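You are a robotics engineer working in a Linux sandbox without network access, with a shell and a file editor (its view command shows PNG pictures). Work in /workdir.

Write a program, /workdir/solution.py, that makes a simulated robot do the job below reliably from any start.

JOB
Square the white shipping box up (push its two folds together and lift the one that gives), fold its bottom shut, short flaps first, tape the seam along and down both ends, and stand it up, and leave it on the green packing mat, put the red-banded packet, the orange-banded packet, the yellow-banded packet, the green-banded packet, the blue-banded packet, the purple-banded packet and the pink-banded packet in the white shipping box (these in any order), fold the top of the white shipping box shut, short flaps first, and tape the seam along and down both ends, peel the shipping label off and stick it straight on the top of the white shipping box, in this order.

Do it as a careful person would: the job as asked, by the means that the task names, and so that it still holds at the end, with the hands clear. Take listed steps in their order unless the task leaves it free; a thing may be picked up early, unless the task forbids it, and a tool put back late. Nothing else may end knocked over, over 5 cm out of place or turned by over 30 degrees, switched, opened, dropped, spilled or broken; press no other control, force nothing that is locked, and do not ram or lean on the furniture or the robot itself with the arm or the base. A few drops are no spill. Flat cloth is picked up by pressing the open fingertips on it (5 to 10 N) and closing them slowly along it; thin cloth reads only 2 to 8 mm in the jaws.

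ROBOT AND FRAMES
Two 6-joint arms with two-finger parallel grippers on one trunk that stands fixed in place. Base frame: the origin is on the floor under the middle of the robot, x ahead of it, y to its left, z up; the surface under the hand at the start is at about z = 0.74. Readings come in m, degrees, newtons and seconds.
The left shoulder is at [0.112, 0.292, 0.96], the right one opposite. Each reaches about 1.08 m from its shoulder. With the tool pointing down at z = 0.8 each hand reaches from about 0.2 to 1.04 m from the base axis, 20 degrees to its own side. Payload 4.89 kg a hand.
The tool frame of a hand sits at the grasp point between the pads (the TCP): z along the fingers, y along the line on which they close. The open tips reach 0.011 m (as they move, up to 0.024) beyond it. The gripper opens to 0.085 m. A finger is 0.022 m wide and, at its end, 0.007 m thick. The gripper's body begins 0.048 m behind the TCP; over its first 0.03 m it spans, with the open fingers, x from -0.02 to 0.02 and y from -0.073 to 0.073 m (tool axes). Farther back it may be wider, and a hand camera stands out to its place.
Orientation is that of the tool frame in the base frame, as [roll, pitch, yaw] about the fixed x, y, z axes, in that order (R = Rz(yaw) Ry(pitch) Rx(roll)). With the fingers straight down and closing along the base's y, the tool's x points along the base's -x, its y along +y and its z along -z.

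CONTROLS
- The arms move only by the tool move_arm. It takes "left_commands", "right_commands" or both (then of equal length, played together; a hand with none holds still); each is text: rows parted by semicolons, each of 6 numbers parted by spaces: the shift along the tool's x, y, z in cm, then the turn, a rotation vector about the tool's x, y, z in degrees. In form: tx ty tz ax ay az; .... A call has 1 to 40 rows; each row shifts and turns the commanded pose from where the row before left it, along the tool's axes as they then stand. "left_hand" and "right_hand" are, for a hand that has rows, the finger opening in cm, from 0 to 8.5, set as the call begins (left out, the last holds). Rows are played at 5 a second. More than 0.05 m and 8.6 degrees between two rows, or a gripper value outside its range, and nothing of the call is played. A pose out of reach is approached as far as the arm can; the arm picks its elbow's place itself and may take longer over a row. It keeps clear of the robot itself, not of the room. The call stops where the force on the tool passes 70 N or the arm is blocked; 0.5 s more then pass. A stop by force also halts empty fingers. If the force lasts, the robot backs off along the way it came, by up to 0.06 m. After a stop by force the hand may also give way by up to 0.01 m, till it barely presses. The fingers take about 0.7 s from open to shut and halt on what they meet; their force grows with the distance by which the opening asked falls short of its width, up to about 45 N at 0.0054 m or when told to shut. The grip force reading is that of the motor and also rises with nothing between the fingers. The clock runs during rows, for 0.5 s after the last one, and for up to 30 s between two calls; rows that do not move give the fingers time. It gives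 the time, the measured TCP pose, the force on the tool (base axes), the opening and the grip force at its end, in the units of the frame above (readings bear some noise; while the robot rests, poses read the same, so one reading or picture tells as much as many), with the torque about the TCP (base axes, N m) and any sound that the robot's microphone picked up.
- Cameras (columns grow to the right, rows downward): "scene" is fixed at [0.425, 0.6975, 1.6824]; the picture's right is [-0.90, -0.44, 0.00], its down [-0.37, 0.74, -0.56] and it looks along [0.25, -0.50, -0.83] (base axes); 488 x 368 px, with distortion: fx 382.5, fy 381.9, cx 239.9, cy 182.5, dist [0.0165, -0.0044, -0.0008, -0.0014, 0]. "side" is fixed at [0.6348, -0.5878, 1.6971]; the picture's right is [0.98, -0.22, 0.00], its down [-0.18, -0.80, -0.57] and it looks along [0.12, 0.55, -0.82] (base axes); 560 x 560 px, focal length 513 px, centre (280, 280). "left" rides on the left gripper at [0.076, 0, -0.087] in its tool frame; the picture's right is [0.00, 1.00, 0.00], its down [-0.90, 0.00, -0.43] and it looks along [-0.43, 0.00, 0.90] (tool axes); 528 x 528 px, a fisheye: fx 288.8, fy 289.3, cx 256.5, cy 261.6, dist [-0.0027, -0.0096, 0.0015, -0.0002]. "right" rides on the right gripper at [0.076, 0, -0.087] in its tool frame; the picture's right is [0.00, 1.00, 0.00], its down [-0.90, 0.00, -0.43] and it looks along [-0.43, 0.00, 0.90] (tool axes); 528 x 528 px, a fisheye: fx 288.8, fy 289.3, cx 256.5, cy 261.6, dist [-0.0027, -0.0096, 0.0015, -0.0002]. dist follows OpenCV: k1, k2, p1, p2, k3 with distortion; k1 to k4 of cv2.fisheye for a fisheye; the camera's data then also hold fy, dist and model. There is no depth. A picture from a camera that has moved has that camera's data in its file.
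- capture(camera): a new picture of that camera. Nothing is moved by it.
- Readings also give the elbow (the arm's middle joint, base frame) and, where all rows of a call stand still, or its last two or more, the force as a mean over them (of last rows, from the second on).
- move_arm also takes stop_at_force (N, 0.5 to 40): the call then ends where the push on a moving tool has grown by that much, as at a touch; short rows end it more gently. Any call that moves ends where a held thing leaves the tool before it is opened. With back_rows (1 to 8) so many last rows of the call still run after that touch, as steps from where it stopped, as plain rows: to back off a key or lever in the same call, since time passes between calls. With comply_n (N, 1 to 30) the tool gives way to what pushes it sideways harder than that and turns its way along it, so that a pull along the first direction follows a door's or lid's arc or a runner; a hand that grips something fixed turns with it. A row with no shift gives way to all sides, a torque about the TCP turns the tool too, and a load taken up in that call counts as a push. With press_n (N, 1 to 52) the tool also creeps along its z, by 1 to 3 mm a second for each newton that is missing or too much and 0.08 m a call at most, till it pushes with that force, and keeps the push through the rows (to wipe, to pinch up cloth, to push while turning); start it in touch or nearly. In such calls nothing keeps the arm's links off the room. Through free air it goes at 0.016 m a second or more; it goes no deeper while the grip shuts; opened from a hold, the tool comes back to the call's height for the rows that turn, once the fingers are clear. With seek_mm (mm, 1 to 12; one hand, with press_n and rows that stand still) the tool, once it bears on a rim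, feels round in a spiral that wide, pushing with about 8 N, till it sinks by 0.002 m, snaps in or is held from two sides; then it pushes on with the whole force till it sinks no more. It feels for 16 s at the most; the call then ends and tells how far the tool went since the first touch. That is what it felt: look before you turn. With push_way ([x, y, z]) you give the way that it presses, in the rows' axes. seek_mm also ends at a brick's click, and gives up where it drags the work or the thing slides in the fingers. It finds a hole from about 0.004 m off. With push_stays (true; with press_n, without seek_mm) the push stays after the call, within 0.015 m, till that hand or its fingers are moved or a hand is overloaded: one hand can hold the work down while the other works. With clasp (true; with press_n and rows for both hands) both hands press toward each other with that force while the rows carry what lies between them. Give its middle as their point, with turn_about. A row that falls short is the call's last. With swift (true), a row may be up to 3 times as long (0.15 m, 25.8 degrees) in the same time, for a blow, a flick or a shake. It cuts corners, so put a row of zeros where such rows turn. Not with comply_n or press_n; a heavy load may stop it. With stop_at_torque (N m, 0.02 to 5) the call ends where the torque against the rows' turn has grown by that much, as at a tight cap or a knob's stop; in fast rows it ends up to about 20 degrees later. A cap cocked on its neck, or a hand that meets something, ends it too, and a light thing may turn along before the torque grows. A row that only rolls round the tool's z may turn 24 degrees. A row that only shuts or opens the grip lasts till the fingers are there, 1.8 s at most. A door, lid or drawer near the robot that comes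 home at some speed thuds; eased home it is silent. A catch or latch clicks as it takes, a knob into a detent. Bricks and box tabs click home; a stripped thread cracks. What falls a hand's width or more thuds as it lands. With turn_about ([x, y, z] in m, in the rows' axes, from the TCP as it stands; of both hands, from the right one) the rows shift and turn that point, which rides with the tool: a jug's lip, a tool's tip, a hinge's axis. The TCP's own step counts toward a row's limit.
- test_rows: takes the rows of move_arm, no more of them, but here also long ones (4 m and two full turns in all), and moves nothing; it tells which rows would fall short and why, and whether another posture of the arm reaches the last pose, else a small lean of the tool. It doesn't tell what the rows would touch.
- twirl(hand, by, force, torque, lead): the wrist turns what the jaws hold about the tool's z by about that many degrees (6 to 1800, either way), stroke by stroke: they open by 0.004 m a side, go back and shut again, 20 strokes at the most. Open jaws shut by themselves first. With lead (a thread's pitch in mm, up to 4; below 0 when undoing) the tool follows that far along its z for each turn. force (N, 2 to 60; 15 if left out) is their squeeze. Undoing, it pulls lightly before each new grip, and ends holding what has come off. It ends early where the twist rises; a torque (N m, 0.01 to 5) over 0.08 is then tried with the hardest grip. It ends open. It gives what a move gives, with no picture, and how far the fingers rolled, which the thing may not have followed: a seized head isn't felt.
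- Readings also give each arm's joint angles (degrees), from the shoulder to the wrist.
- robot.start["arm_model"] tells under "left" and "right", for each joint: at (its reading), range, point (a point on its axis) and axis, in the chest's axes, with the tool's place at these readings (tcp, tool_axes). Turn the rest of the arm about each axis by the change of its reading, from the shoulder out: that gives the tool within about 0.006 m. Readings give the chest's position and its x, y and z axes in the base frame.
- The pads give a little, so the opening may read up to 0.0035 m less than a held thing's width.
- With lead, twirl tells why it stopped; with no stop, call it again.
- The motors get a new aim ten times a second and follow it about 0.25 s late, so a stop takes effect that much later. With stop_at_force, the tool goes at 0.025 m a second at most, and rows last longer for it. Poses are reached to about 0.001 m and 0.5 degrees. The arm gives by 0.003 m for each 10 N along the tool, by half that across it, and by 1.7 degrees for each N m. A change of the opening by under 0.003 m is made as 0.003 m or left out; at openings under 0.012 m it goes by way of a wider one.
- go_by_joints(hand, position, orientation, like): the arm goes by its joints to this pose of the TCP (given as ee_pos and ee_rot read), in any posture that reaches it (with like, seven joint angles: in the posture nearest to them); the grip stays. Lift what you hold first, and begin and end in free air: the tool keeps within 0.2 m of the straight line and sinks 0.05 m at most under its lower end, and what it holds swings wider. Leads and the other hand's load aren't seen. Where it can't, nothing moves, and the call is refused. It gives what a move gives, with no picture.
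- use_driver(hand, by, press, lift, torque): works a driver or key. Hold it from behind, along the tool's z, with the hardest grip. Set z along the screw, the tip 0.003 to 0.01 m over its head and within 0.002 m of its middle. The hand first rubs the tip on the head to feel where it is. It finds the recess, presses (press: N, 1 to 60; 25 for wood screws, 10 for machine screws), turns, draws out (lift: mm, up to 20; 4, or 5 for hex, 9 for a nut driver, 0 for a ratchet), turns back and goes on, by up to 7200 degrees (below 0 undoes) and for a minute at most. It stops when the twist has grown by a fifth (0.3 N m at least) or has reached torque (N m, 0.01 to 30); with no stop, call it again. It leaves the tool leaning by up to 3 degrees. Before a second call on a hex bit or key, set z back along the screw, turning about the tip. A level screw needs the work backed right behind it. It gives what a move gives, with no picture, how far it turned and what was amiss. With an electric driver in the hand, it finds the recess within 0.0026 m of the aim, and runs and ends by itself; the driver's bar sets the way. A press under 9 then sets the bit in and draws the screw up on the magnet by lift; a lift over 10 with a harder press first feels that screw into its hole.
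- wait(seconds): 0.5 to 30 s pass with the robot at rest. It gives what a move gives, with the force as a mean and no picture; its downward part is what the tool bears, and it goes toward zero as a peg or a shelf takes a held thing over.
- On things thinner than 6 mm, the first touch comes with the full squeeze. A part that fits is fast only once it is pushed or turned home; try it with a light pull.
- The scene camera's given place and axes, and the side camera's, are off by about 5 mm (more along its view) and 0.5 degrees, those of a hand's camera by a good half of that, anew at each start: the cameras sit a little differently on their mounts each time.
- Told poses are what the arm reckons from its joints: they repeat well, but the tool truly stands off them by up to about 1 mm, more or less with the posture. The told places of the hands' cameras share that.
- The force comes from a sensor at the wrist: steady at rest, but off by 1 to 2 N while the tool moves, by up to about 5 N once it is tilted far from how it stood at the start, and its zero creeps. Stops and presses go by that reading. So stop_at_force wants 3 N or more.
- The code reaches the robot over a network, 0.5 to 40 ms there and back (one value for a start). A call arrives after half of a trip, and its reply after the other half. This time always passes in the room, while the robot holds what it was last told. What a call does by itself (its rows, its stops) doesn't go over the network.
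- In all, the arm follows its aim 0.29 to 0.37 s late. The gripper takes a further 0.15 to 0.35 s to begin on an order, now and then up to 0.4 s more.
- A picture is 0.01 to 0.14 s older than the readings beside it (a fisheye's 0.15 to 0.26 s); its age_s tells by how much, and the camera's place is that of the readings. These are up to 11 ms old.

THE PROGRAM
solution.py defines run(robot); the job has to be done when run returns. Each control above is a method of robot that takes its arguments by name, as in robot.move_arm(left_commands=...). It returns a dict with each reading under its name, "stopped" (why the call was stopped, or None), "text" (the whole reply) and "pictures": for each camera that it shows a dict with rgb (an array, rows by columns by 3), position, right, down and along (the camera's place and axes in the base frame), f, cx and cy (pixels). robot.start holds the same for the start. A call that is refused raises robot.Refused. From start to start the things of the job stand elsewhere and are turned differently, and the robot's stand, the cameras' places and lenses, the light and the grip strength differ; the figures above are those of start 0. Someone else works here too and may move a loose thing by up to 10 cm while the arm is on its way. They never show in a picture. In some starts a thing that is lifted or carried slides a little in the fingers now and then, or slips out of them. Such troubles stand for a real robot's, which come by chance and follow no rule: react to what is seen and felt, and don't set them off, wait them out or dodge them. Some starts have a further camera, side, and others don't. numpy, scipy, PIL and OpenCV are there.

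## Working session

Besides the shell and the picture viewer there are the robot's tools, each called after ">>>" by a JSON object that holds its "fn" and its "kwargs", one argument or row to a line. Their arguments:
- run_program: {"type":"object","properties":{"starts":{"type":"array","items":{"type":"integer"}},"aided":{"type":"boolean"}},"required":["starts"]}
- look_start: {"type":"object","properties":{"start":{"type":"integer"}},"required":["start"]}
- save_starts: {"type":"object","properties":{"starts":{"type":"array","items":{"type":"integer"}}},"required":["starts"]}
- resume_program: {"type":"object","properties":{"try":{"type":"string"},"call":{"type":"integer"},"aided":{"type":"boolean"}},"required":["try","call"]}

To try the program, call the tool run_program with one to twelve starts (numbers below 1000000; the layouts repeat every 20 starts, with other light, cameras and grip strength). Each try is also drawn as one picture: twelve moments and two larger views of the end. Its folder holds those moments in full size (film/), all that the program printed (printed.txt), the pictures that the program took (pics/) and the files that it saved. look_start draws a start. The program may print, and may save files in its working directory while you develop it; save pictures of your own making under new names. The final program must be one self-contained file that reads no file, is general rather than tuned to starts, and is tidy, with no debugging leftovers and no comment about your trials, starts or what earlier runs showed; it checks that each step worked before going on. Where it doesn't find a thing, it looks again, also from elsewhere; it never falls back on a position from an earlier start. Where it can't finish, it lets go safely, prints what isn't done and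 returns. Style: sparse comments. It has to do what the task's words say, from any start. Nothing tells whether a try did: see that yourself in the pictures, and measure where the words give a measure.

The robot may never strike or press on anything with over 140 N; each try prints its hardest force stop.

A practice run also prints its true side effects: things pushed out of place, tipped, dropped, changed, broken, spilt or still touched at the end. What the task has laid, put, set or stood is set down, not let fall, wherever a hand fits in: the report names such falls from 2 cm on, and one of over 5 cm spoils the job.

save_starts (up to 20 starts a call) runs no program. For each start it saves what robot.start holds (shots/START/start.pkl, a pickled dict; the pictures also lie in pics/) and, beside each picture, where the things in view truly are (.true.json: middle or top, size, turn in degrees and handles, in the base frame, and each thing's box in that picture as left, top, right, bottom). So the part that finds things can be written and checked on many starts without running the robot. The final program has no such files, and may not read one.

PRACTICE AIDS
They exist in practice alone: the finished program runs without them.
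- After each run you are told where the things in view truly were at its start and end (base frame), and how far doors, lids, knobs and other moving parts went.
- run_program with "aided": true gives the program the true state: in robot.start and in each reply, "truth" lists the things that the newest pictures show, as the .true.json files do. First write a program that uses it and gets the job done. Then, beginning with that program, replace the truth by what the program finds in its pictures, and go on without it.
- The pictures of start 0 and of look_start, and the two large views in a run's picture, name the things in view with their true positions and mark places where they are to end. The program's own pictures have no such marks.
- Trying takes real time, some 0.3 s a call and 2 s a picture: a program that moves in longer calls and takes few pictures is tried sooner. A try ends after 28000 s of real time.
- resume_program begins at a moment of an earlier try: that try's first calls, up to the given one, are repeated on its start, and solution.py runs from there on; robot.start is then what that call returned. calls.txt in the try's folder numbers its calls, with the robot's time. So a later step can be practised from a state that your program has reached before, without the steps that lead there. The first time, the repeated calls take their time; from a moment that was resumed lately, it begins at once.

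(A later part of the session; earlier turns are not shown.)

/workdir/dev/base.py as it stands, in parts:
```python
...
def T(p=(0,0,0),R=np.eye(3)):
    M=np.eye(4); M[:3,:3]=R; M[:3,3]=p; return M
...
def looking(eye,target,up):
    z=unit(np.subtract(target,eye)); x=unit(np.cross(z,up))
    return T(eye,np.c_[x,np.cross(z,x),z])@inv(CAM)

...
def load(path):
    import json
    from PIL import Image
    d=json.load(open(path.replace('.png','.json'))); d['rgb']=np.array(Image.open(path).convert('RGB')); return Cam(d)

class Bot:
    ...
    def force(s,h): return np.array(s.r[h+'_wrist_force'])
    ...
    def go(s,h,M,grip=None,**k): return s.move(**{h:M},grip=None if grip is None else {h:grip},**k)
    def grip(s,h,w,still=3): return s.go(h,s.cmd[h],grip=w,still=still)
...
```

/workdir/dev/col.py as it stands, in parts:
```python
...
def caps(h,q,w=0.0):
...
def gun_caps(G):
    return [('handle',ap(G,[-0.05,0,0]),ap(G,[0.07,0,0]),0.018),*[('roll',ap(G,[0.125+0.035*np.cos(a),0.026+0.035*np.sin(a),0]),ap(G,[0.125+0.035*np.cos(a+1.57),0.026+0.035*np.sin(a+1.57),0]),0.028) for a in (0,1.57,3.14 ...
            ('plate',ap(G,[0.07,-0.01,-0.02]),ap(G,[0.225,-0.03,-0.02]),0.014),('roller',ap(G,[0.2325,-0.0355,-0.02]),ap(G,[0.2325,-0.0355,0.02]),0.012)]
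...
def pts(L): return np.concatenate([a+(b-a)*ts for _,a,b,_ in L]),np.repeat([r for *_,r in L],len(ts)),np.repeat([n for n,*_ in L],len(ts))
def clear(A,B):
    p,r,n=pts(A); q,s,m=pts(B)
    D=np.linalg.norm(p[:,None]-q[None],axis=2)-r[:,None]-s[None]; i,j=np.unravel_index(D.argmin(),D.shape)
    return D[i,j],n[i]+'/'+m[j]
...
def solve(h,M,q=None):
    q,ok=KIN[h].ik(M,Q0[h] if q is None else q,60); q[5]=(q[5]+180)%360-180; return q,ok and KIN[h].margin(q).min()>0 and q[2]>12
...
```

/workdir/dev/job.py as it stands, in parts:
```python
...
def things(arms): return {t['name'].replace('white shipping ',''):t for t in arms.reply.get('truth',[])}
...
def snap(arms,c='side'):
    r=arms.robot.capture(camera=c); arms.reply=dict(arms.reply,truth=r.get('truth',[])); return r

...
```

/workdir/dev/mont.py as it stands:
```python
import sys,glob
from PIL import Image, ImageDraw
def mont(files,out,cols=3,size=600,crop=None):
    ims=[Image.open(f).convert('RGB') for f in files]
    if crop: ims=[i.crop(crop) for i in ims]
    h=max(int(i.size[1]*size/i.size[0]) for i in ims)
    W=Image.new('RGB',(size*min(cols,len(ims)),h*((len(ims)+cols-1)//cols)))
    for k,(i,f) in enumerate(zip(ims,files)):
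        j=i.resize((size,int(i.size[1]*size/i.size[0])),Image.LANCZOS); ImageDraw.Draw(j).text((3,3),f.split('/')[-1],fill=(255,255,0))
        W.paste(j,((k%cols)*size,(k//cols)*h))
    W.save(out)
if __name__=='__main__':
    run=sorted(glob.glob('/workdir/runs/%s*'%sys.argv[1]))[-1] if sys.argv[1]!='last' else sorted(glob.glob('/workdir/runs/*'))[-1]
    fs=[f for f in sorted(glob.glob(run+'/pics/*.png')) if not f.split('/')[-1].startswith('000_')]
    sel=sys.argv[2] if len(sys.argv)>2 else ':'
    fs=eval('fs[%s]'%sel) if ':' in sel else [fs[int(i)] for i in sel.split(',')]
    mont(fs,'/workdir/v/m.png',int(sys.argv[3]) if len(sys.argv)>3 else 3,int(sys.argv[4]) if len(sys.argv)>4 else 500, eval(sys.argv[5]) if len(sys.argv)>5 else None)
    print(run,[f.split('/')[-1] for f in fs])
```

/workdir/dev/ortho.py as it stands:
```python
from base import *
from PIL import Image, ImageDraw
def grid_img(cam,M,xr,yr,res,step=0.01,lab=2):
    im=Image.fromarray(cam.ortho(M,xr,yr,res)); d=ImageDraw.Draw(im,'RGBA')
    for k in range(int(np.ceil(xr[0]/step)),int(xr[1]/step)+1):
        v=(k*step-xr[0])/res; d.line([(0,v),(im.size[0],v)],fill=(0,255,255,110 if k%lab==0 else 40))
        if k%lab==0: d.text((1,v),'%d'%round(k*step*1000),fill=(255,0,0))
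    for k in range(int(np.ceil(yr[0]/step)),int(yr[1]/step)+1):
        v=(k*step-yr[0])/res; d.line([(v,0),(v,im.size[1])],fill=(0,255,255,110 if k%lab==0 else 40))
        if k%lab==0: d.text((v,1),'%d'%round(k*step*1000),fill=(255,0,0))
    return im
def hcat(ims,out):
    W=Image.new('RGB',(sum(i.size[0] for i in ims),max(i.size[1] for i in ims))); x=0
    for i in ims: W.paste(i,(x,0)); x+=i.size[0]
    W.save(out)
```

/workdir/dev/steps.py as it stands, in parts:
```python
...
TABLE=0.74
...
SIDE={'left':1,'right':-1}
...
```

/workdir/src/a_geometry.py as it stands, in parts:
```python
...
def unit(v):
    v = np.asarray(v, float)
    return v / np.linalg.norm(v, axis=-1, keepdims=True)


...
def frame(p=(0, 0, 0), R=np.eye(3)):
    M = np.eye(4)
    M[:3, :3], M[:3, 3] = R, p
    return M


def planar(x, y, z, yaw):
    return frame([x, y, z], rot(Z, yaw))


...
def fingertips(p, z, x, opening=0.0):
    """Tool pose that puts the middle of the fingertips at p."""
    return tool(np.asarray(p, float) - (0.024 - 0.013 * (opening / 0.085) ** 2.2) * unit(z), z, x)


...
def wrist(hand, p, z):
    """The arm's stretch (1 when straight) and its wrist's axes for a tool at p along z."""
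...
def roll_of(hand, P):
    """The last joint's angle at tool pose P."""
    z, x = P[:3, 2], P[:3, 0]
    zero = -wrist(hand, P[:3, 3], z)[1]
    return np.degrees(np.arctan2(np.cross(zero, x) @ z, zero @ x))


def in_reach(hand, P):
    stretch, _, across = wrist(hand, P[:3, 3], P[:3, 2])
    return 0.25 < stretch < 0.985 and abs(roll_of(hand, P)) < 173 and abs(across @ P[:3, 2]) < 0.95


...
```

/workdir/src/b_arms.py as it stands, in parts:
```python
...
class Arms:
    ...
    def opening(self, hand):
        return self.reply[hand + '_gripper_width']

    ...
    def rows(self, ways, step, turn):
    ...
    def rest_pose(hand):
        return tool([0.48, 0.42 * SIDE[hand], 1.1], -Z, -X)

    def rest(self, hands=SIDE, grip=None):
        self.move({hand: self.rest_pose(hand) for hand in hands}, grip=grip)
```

View /workdir/v/m.png

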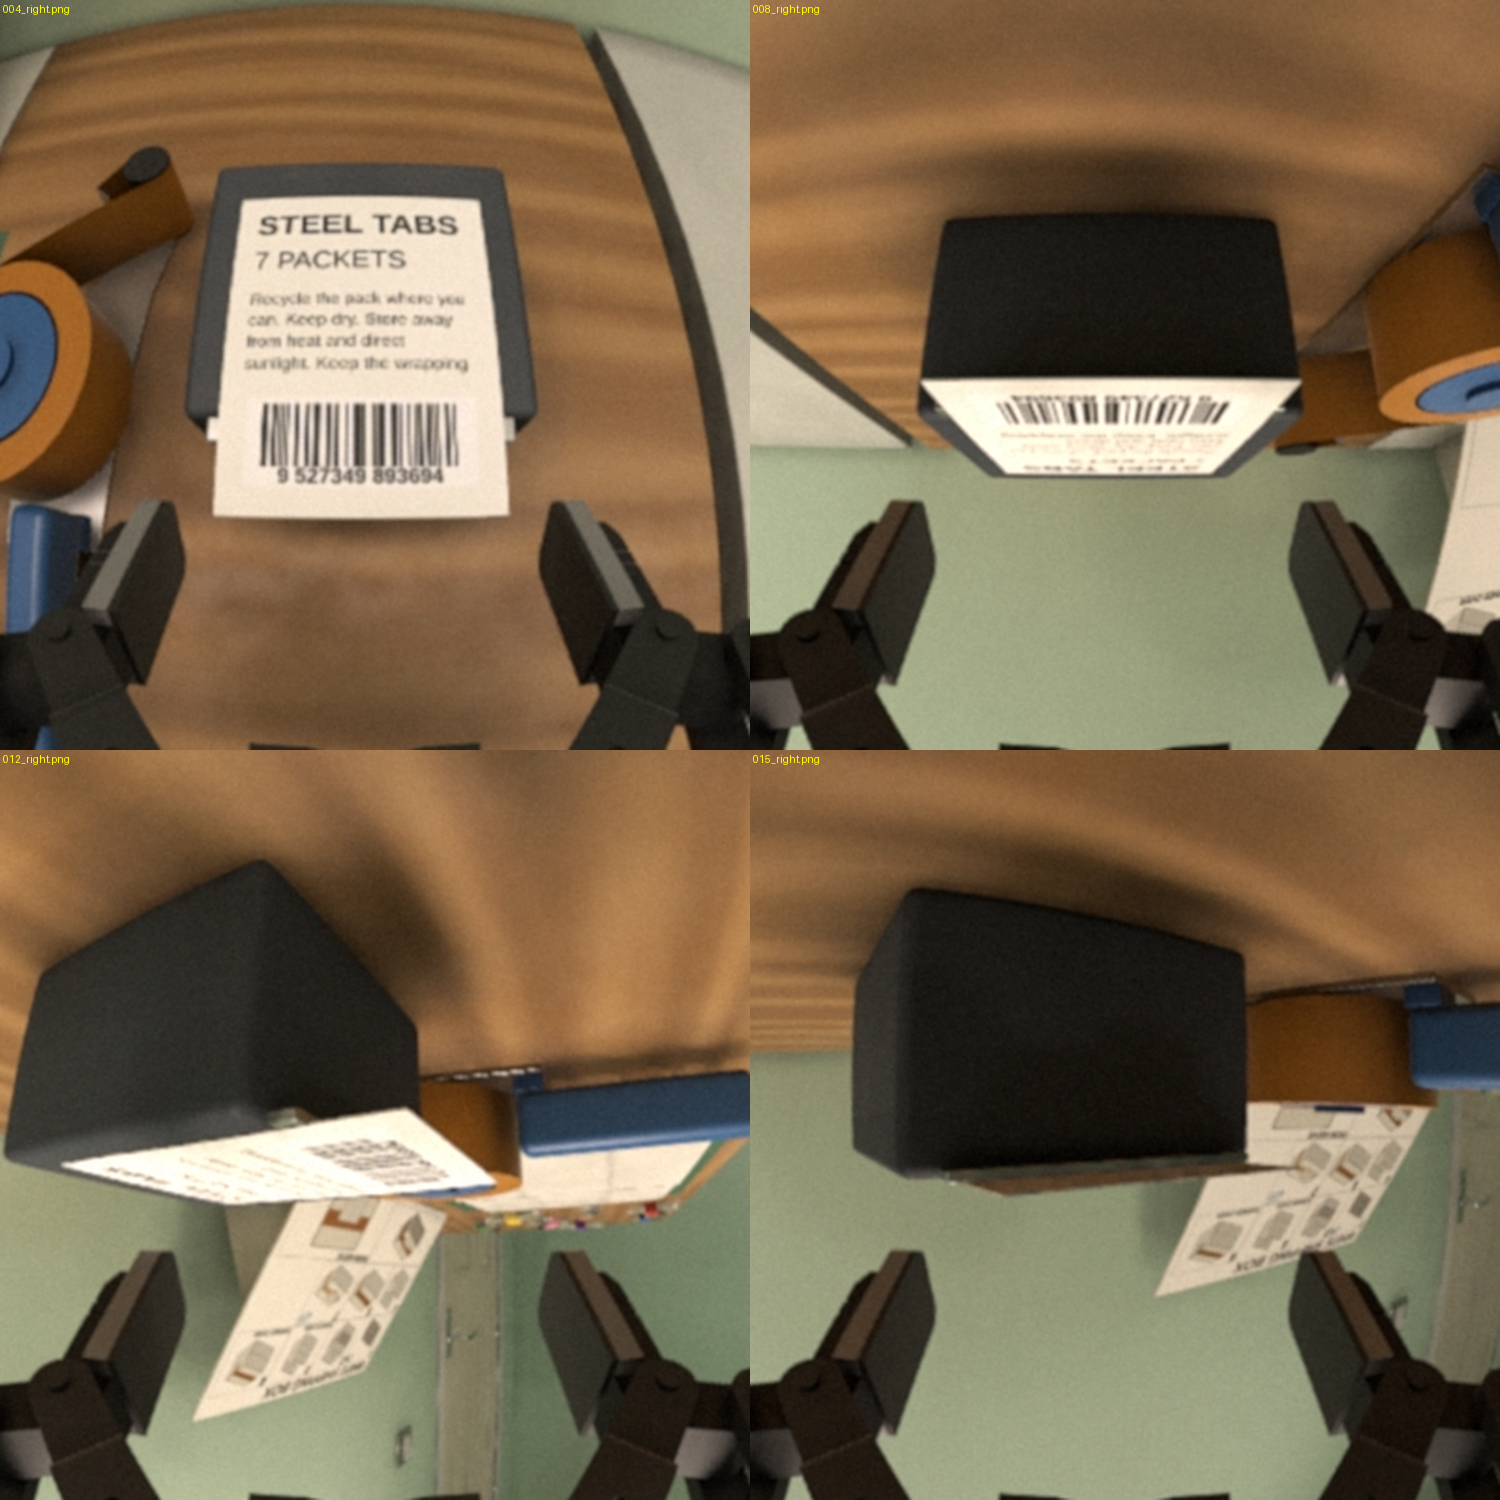

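```bash
cd /workdir && cat > /tmp/o.py <<'E'
import sys; sys.path.insert(0,'/workdir/dev')
from ortho import *
c=load('/workdir/runs/035_start0/pics/004_right.png')
hcat([grid_img(c,T([0.798,-0.415,0.815]),(-0.08,0.1),(-0.08,0.08),0.0003)],'/workdir/v/o.png')
E
python3 /tmp/o.py; cat > solution.py <<'E'
import sys; sys.path.insert(0,'/workdir/dev')
from job import *
from base import looking
def lab(arms):
    t=things(arms).get('shipping label'); return t and {k:v for k,v in t.items() if k not in('box','name')}
def run(robot):
    arms=Arms(robot); arms.rest(grip=0.02)
    L=planar(0.798,-0.415,0.815,0)
    arms.go('left',[looking([0.72,-0.05,1.1],[0.75,-0.415,0.86],-Z),looking([0.72,-0.15,0.93],[0.75,-0.415,0.86],-Z)],grip=0.085)
    z=np.array([cos(20),0,-sin(20)])
    def at(x,h=0,o=0): return L@fingertips([x,0,h],z,-Y)
    print(roll_of('right',at(-0.046)),in_reach('right',at(-0.046)))
    arms.go('right',[at(-0.10,0.1),at(-0.08,0.005)],still=2); f0=arms.force('right')
    arms.go('right',at(-0.046),step=0.005,still=2); snap(arms,'left'); print(arms.force('right')-f0,lab(arms))
    arms.grip('right',0); snap(arms,'left'); print('shut',arms.opening('right'),arms.force('right')-f0,lab(arms))
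    for x,h in ((-0.047,0.01),(-0.045,0.025),(-0.04,0.045),(-0.035,0.07),(-0.03,0.095),(-0.03,0.12),(-0.04,0.15)):
        arms.go('right',at(x,h),step=0.004,still=2); print(x,h,arms.force('right')-f0,lab(arms),arms.sounds); snap(arms,'left')
    snap(arms,'right')
E
```

```text
(no output)
```

>>> {"fn": "run_program", "kwargs": {
  "starts": [0],
  "aided": true
}}

```text
start 0: the program ran to its end; ended at 34 s after 22 calls; force stops 0; side effects: pc label is still touched; picture: runs/036_start0/film.png
truly, at the start (base frame, m): white shipping box middle [0.74, 0.135, 0.742], turned -90.0 degrees; green packing mat top [0.748, 0.05, 0.74], turned 90.0 degrees; red-banded packet middle [0.609, 0.363, 0.75], turned -157.0 degrees; white shipping box inside top [0.695, 0.135, 0.828], turned -90.0 degrees; orange-banded packet middle [0.72, 0.345, 0.75], turned -92.0 degrees; yellow-banded packet middle [0.846, 0.328, 0.75], turned 8.0 degrees; green-banded packet middle [0.919, 0.456, 0.75], turned 60.0 degrees; blue-banded packet middle [0.605, 0.477, 0.75], turned -121.0 degrees; purple-banded packet middle [0.745, 0.571, 0.75], turned -177.0 degrees; pink-banded packet middle [0.802, 0.459, 0.75], turned -40.0 degrees; shipping label middle [0.798, -0.415, 0.815], turned -90.0 degrees; white shipping box back bottom flap middle [0.646, -0.035, 0.752], turned to 0.0 degrees (shut 90.0, open 0.0); white shipping box right bottom flap middle [0.65, -0.08, 0.745], turned to -0.0 degrees (shut 90.0, open 0.0); white shipping box front bottom flap middle [0.646, 0.135, 0.742], turned to 0.0 degrees (shut 90.0, open 0.0); white shipping box back wall middle [0.74, -0.035, 0.752], turned to 178.0 degrees (shut 90.0, open 0.0); white shipping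 box right wall middle [0.74, -0.08, 0.745], turned to 2.0 degrees (shut 90.0, open 0.0)
truly, at the end (base frame, m): white shipping box middle [0.74, 0.135, 0.742], turned -90.0 degrees; green packing mat top [0.748, 0.05, 0.74], turned 90.0 degrees; red-banded packet middle [0.609, 0.363, 0.75], turned -157.0 degrees; white shipping box inside top [0.695, 0.135, 0.828], turned -90.0 degrees; orange-banded packet middle [0.72, 0.345, 0.75], turned -92.0 degrees; yellow-banded packet middle [0.846, 0.328, 0.75], turned 8.0 degrees; green-banded packet middle [0.919, 0.456, 0.75], turned 60.0 degrees; blue-banded packet middle [0.605, 0.477, 0.75], turned -121.0 degrees; purple-banded packet middle [0.745, 0.571, 0.75], turned -177.0 degrees; pink-banded packet middle [0.802, 0.459, 0.75], turned -40.0 degrees; shipping label middle [0.793, -0.415, 0.939], turned -90.0 degrees; blue tape gun middle [0.764, -0.26, 0.769], turned 0.0 degrees; label feeder middle [0.821, -0.415, 0.777], turned -90.0 degrees; white shipping box right wall middle [0.74, -0.08, 0.745], turned to 2.0 degrees (shut 90.0, open 0.0); white shipping box right bottom flap middle [0.65, -0.08, 0.745], turned to -0.0 degrees (shut 90.0, open 0.0); white shipping box right top flap middle [0.83, -0.08, 0.745], turned to -0.0 degrees (shut 90.0, open 0.0)
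truly, parts that move: white shipping box back bottom flap turns from 90 (shut) to 0 (open) degrees: 0 at the start, 0 to 0 on the way, 0 at the end; white shipping box right bottom flap turns from 90 (shut) to 0 (open) degrees: -0 at the start, -0 to -0 on the way, -0 at the end; white shipping box front bottom flap turns from 90 (shut) to 0 (open) degrees: 0 at the start, 0 to 0 on the way, 0 at the end; white shipping box back wall turns from 90 (shut) to 0 (open) degrees: 178 at the start, 178 to 178 on the way, 178 at the end; white shipping box right wall turns from 90 (shut) to 0 (open) degrees: 2 at the start, 2 to 2 on the way, 2 at the end; white shipping box right top flap turns from 90 (shut) to 0 (open) degrees: -0 at the start, -0 to -0 on the way, -0 at the end
-95.56904554706402 True
[-0.8 -0.6  0.6] {'centre': [0.798, -0.415, 0.815], 'size': [0.092, 0.12, 0.0], 'yaw': -90.0, 'tilt': 0, 'foot_top_z': [0.815, 0.816]}
shut 0.0011 [ 2.3 -1.2 14. ] {'centre': [0.799, -0.415, 0.82], 'size': [0.092, 0.12, 0.0], 'yaw': -90.0, 'tilt': 0, 'foot_top_z': [0.815, 0.826]}
-0.047 0.01 [-1.  -0.8  0.4] {'centre': [0.795, -0.415, 0.823], 'size': [0.092, 0.12, 0.0], 'yaw': -90.0, 'tilt': 2, 'foot_top_z': [0.815, 0.831]} []
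-0.045 0.025 [ 0.2 -1.   0.3] {'centre': [0.797, -0.415, 0.83], 'size': [0.092, 0.12, 0.0], 'yaw': -90.0, 'tilt': 15, 'foot_top_z': [0.815, 0.845]} []
-0.04 0.045 [-0.6 -0.6 -0.4] {'centre': [0.798, -0.416, 0.84], 'size': [0.092, 0.12, 0.0], 'yaw': -90.0, 'tilt': 28, 'foot_top_z': [0.815, 0.866]} []
-0.035 0.07 [-0.4 -0.9  0.6] {'centre': [0.799, -0.415, 0.858], 'size': [0.092, 0.12, 0.0], 'yaw': -90.0, 'tilt': 36, 'foot_top_z': [0.826, 0.89]} []
-0.03 0.095 [-0.7 -0.5 -0.3] {'centre': [0.803, -0.415, 0.884], 'size': [0.092, 0.12, 0.0], 'yaw': -90.0, 'tilt': 36, 'foot_top_z': [0.852, 0.916]} []
-0.03 0.12 [-0.2 -1.1 -0.4] {'centre': [0.803, -0.415, 0.908], 'size': [0.092, 0.12, 0.0], 'yaw': -90.0, 'tilt': 37, 'foot_top_z': [0.876, 0.941]} []
-0.04 0.15 [ 0.2 -0.4  0.3] {'centre': [0.793, -0.415, 0.939], 'size': [0.092, 0.12, 0.0], 'yaw': -90.0, 'tilt': 37, 'foot_top_z': [0.907, 0.971]} []
```

```bash
cd /workdir && python3 dev/mont.py last : 5 380 "(130,60,400,330)"; python3 - <<'E'
from PIL import Image
a=Image.open('/workdir/v/m.png').rotate(180); b=Image.open('/workdir/v/o.png')
W=Image.new('RGB',(a.size[0],a.size[1]+b.size[1])); W.paste(a,(0,0)); W.paste(b,(0,a.size[1])); W.save('/workdir/v/m.png')
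E
```

```text
/workdir/runs/036_start0 ['007_left.png', '010_left.png', '012_left.png', '014_left.png', '017_left.png', '019_left.png', '022_left.png', '024_left.png', '027_left.png', '028_right.png']
```

View /workdir/v/m.png

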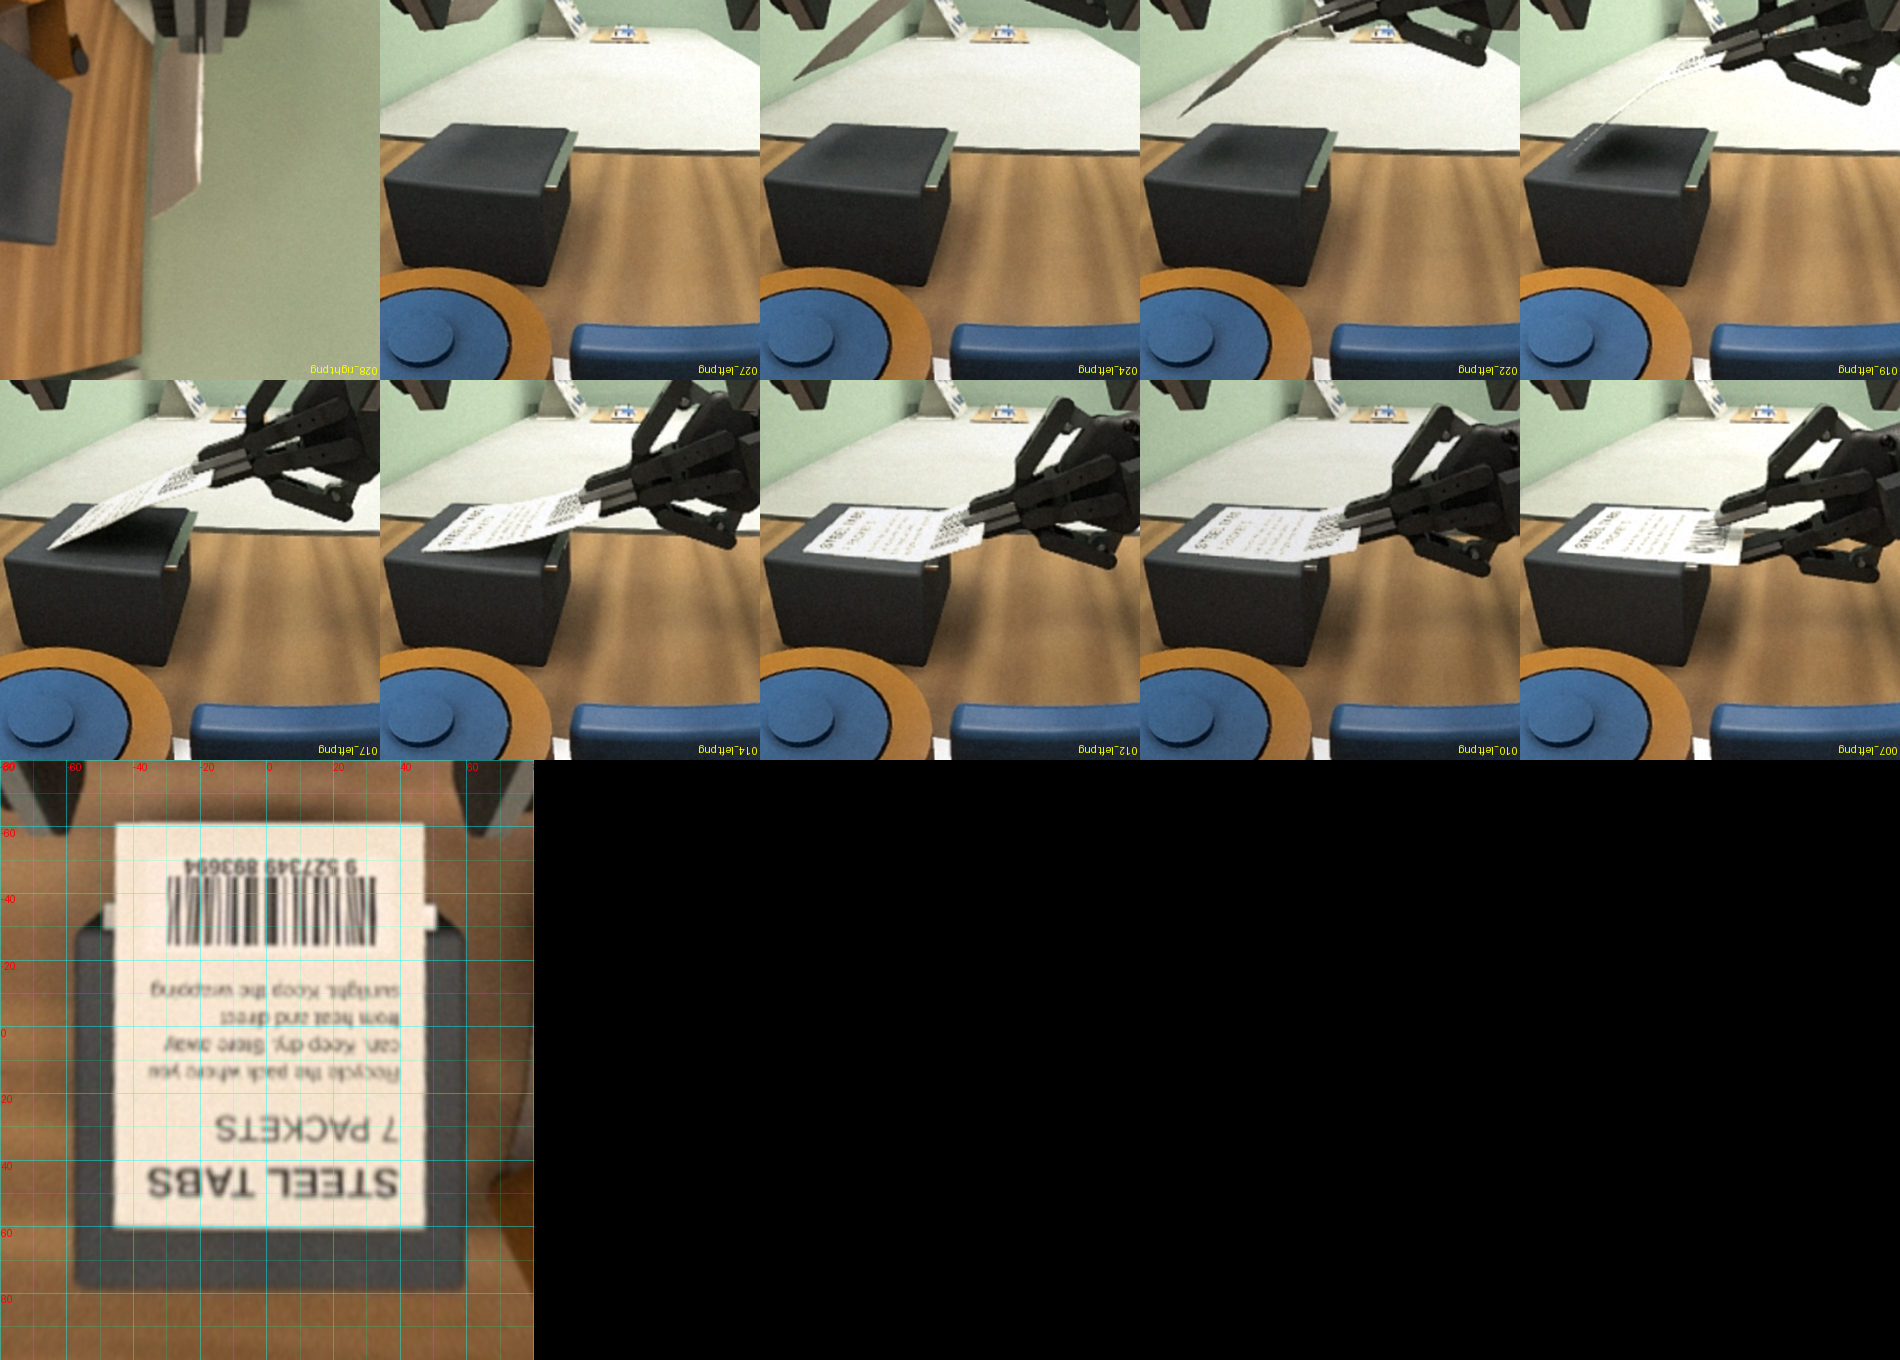

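```bash
cd /workdir
ls runs/*/pics/*.png | wc -l; ls v; cat > solution.py <<'E'
import sys; sys.path.insert(0,'/workdir/dev')
from job import *
from base import looking
def run(robot):
    arms=Arms(robot); arms.rest(grip=0.085)
    for y in (-0.03,0.10):
        arms.go('left',looking([0.80,y,0.93],[0.97,y,0.83],-Z),still=2); snap(arms,'left')
    arms.rest()
E
```

```text
177
a.png
m.png
o.png
scenes0.png
scenes1.png
side0.png
```

>>> {"fn": "run_program", "kwargs": {
  "starts": [0],
  "aided": true
}}

```text
start 0: the program ran to its end; ended at 13 s after 6 calls; force stops 0; side effects: none; picture: runs/037_start0/film.png
truly, at the start (base frame, m): white shipping box middle [0.74, 0.135, 0.742], turned -90.0 degrees; green packing mat top [0.748, 0.05, 0.74], turned 90.0 degrees; red-banded packet middle [0.609, 0.363, 0.75], turned -157.0 degrees; white shipping box inside top [0.695, 0.135, 0.828], turned -90.0 degrees; orange-banded packet middle [0.72, 0.345, 0.75], turned -92.0 degrees; yellow-banded packet middle [0.846, 0.328, 0.75], turned 8.0 degrees; green-banded packet middle [0.919, 0.456, 0.75], turned 60.0 degrees; blue-banded packet middle [0.605, 0.477, 0.75], turned -121.0 degrees; purple-banded packet middle [0.745, 0.571, 0.75], turned -177.0 degrees; pink-banded packet middle [0.802, 0.459, 0.75], turned -40.0 degrees; shipping label middle [0.798, -0.415, 0.815], turned -90.0 degrees; white shipping box back bottom flap middle [0.646, -0.035, 0.752], turned to 0.0 degrees (shut 90.0, open 0.0); white shipping box right bottom flap middle [0.65, -0.08, 0.745], turned to -0.0 degrees (shut 90.0, open 0.0); white shipping box front bottom flap middle [0.646, 0.135, 0.742], turned to 0.0 degrees (shut 90.0, open 0.0);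 white shipping box back wall middle [0.74, -0.035, 0.752], turned to 178.0 degrees (shut 90.0, open 0.0); white shipping box right wall middle [0.74, -0.08, 0.745], turned to 2.0 degrees (shut 90.0, open 0.0)
truly, at the end (base frame, m): white shipping box middle [0.74, 0.135, 0.742], turned -90.0 degrees; green packing mat top [0.748, 0.05, 0.74], turned 90.0 degrees; red-banded packet middle [0.609, 0.363, 0.75], turned -157.0 degrees; white shipping box inside top [0.695, 0.135, 0.828], turned -90.0 degrees; orange-banded packet middle [0.72, 0.345, 0.75], turned -92.0 degrees; yellow-banded packet middle [0.846, 0.328, 0.75], turned 8.0 degrees; green-banded packet middle [0.919, 0.456, 0.75], turned 60.0 degrees; blue-banded packet middle [0.605, 0.477, 0.75], turned -121.0 degrees; purple-banded packet middle [0.745, 0.571, 0.75], turned -177.0 degrees; pink-banded packet middle [0.802, 0.459, 0.75], turned -40.0 degrees; shipping label middle [0.798, -0.415, 0.815], turned -90.0 degrees
truly, parts that move: white shipping box back bottom flap turns from 90 (shut) to 0 (open) degrees: 0 at the start, 0 to 0 on the way, 0 at the end; white shipping box right bottom flap turns from 90 (shut) to 0 (open) degrees: -0 at the start, -0 to -0 on the way, -0 at the end; white shipping box front bottom flap turns from 90 (shut) to 0 (open) degrees: 0 at the start, 0 to 0 on the way, 0 at the end; white shipping box back wall turns from 90 (shut) to 0 (open) degrees: 178 at the start, 178 to 178 on the way, 178 at the end; white shipping box right wall turns from 90 (shut) to 0 (open) degrees: 2 at the start, 2 to 2 on the way, 2 at the end; white shipping box back top flap turns from 90 (shut) to 0 (open) degrees: 0 at the start, 0 to 0 on the way, 0 at the end; white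 shipping box right top flap turns from 90 (shut) to 0 (open) degrees: -0 at the start, -0 to -0 on the way, -0 at the end; white shipping box front top flap turns from 90 (shut) to 0 (open) degrees: 0 at the start, 0 to 0 on the way, 0 at the end
```

```bash
cd /workdir && python3 dev/mont.py last : 2 900; python3 -c "
from PIL import Image
Image.open('/workdir/v/m.png').rotate(180).save('/workdir/v/m.png')"
```

```text
/workdir/runs/037_start0 ['004_left.png', '006_left.png']
```

View /workdir/v/m.png

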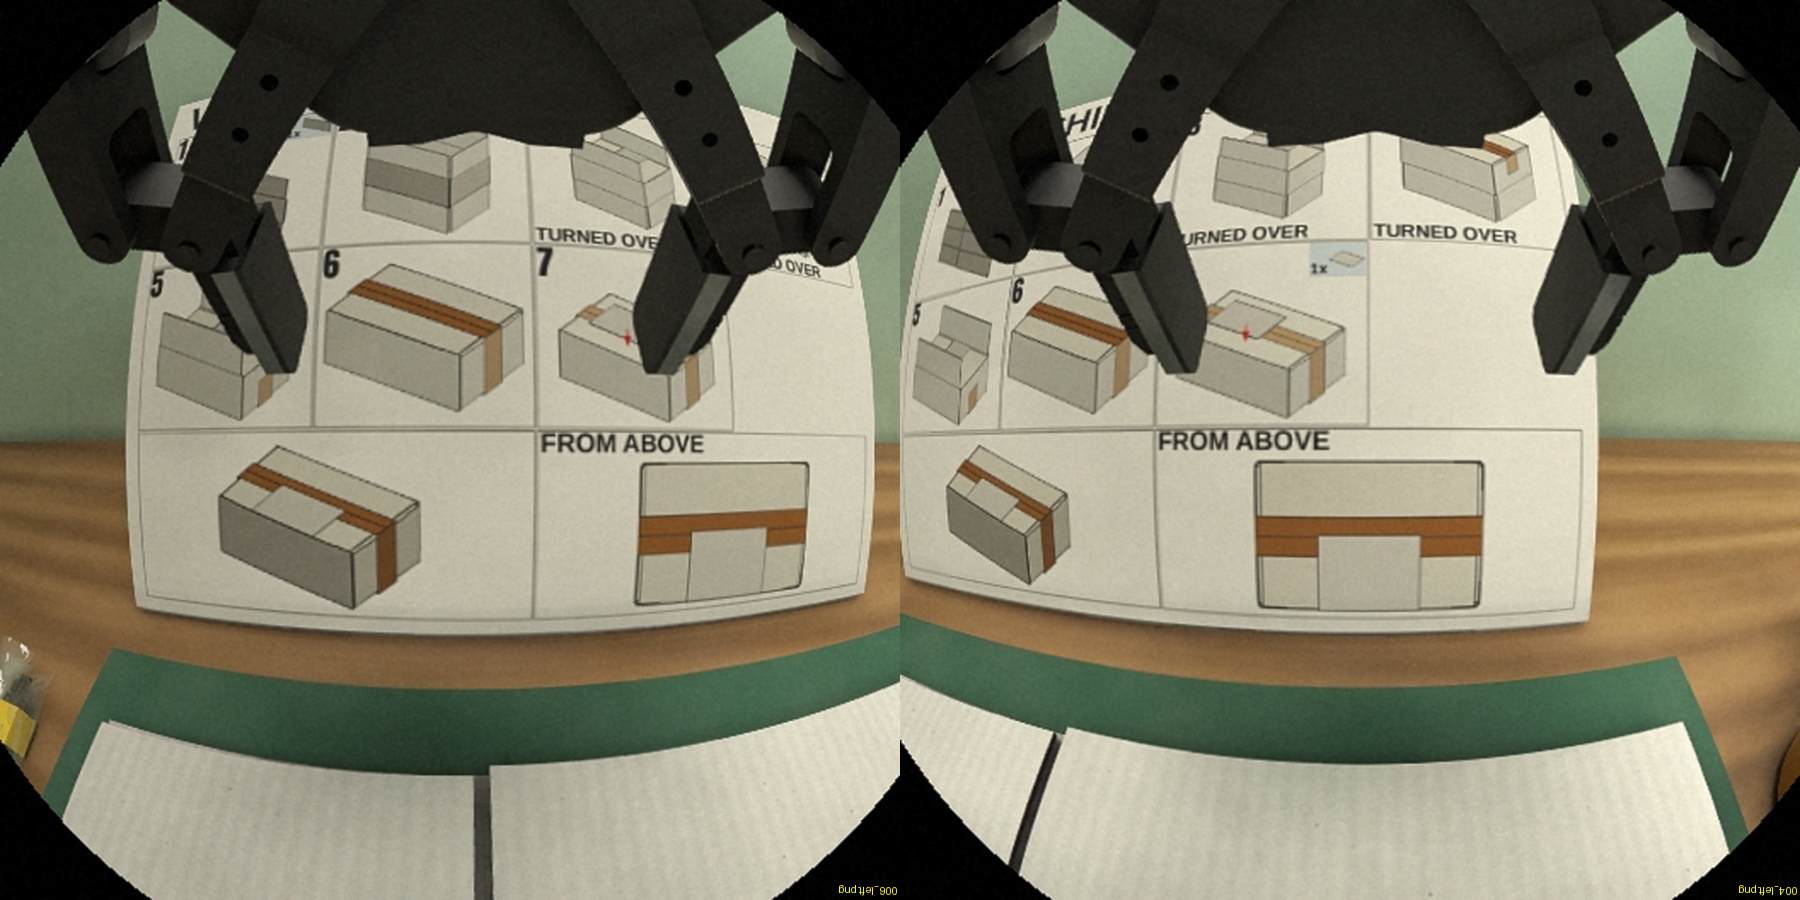

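```bash
cd /workdir
cat > dev/mock.py <<'E'
"""Kinematic stand-in: plays the motion code without the simulator, reports reach and clearances."""
import sys; sys.path.insert(0,'/workdir/dev')
import job
from job import *
import col
class Mock(job.Arms):
    def __init__(s,mat):
        s.aim={h:s.rest_pose(h) for h in SIDE}; s.sounds=[]; s.w={h:0.085 for h in SIDE}; s.mat=mat; s.tag=''; s.worst={}; s.q={h:None for h in SIDE}; s.gun=None; s.n=0; s.width=0.022; s.ticks=0
    def force(s,h): s.ticks+=1; return np.zeros(3)
    def opening(s,h): return s.width
    def wait(s,t): pass
    def press(s,*a): return 0
    def note(s,k,v,why=''):
        k=(s.tag,k)
        if k not in s.worst or v<s.worst[k][0]: s.worst[k]=(v,why)
    def move(s,ways,step=0.04,turn=7.5,grip=None,still=0,touch=None,carrying=False,**k):
        ways={h:[w] if isinstance(w,np.ndarray) else list(w) for h,w in ways.items()}
        for h in ways:
            if grip is not None: s.w[h]=grip
        for row in s.rows(ways,max(step,0.025),turn):
            s.aim.update(row); C={}
            for h in SIDE:
                P=s.aim[h]
                if h in row:
                    st,_,ac=wrist(h,P[:3,3],P[:3,2])
                    s.note('reach',0.99-st,h); s.note('j7',(175-abs(roll_of(h,P)))/1000,h); s.note('sing',0.96-abs(ac@P[:3,2]),h)
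                    q,ok=col.solve(h,P,s.q[h]); s.q[h]=q if ok else None
                elif s.q[h] is None: s.q[h],_=col.solve(h,P)
                if s.q[h] is None: continue
                C[h]=col.caps(h,s.q[h],s.w[h])
                if h=='right' and s.gun is not None: C[h]+=col.gun_caps(P@inv(s.gun))
                if h not in row: continue
                p,r,n=col.pts(C[h]); mx,my=s.mat
                def boxd(name,lo,hi,skip=()):
                    d=np.linalg.norm(np.maximum(np.maximum(np.array(lo)-p,p-np.array(hi)),0),axis=1)-r+np.isin(n,skip); s.note(name,d.min(),h+' '+n[d.argmin()])
                boxd('table',[mx-0.19,-1,0.7],[2,1,0.74],('fin','roller','plate','roll','handle'))
                if s.gun is None and 'gun' not in s.tag: boxd('gun',[mx-0.06,my-0.36,0.74],[mx+0.2,my-0.235,0.797])
                if 'label' not in s.tag: boxd('feeder',[mx-0.13,my-0.6,0.74],[mx+0.25,my-0.39,0.816])
                if 'packet' not in s.tag: boxd('packets',[mx-0.19,my+0.24,0.74],[mx+0.3,my+0.6,0.761])
                ok=np.abs(p[:,1]-my)<0.2+r; d=((mx+0.175-p[:,0])*cos(30)+(p[:,2]-0.74)*sin(30))-r+~ok+(p[:,2]>1.1); s.note('poster',d.min(),h+' '+n[d.argmin()])
            if len(C)==2: s.note('arms',*col.clear(C['left'],C['right']))
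        return False
    def report(s,lim=0.012):
        return ['%s:%s=%.0f(%s)'%(t,k,v*1000,w) for (t,k),(v,w) in s.worst.items() if v<(lim if k not in('reach','j7','sing') else 0.002)]
E
cat > /tmp/t.py <<'E'
import sys; sys.path.insert(0,'/workdir/dev')
from mock import *
for flip in (1,-1):
  for lean in (55,45):
    ahead=unit(X-Z)
    def clasp(hand,out):
        inward=-SIDE[hand]*Y
        z,face=cos(lean)*ahead+sin(lean)*inward,cos(lean)*inward-sin(lean)*ahead
        return fingertips(-inward*(HALF_L+out)-0.02*ahead-0.011*face,z,-face*flip,0.05)
    for mat in((0.698,0.1),(0.848,0.05),(0.698,-0.1)):
        a=Mock(mat); yc=np.clip(0,mat[1]-0.04,mat[1]+0.04); section=(-OPEN_END,LID,-HALF_W,HALF_W)
        path=[]
        for s in np.linspace(0,1,16):
            pitch=90*s; path.append(frame([mat[0]-0.06,yc,TABLE-section[2]*cos(pitch)+section[1]*sin(pitch)],rot(Y,pitch)))
        a.aim={h:path[0]@clasp(h,0.03) for h in SIDE}
        a.move({h:[M@clasp(h,0.0) for M in path]+[path[-1]@clasp(h,0.04)] for h in SIDE},grip=0.05)
        print(flip,lean,mat,[int(roll_of('right',M@clasp('right',0))) for M in path[::5]],a.report(0.03))
E
python3 /tmp/t.py
```

```text
1 55 (0.698, 0.1) [-90, -90, -90, -90] [':gun=-21(right kn)', ':feeder=14(right cam)', ':packets=21(left cam)']
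1 55 (0.848, 0.05) [-96, -97, -96, -93] [':gun=-21(right kn)', ':feeder=14(right cam)', ':packets=21(left cam)']
1 55 (0.698, -0.1) [-114, -113, -107, -100] [':gun=-15(right cam)', ':packets=14(left fin)']
1 45 (0.698, 0.1) [-86, -86, -86, -87] [':gun=-13(right kn)', ':feeder=16(right cam)']
1 45 (0.848, 0.05) [-92, -92, -92, -91] [':gun=-13(right kn)', ':feeder=16(right cam)']
1 45 (0.698, -0.1) [-104, -104, -101, -96] [':gun=2(right cam)', ':packets=16(left fin)']
-1 55 (0.698, 0.1) [89, 89, 89, 89] [':gun=-21(right kn)', ':feeder=5(right cam2)', ':packets=28(left kn)']
-1 55 (0.848, 0.05) [83, 82, 83, 86] [':gun=-21(right kn)', ':feeder=5(right cam2)', ':packets=28(left kn)']
-1 55 (0.698, -0.1) [65, 66, 72, 79] [':gun=3(right cam2)', ':packets=14(left fin)']
-1 45 (0.698, 0.1) [93, 93, 93, 92] [':gun=-13(right kn)', ':feeder=23(right cam2)']
-1 45 (0.848, 0.05) [87, 87, 87, 88] [':gun=-13(right kn)', ':feeder=23(right cam2)']
-1 45 (0.698, -0.1) [75, 75, 78, 83] [':gun=14(right kn)', ':packets=16(left fin)']
```

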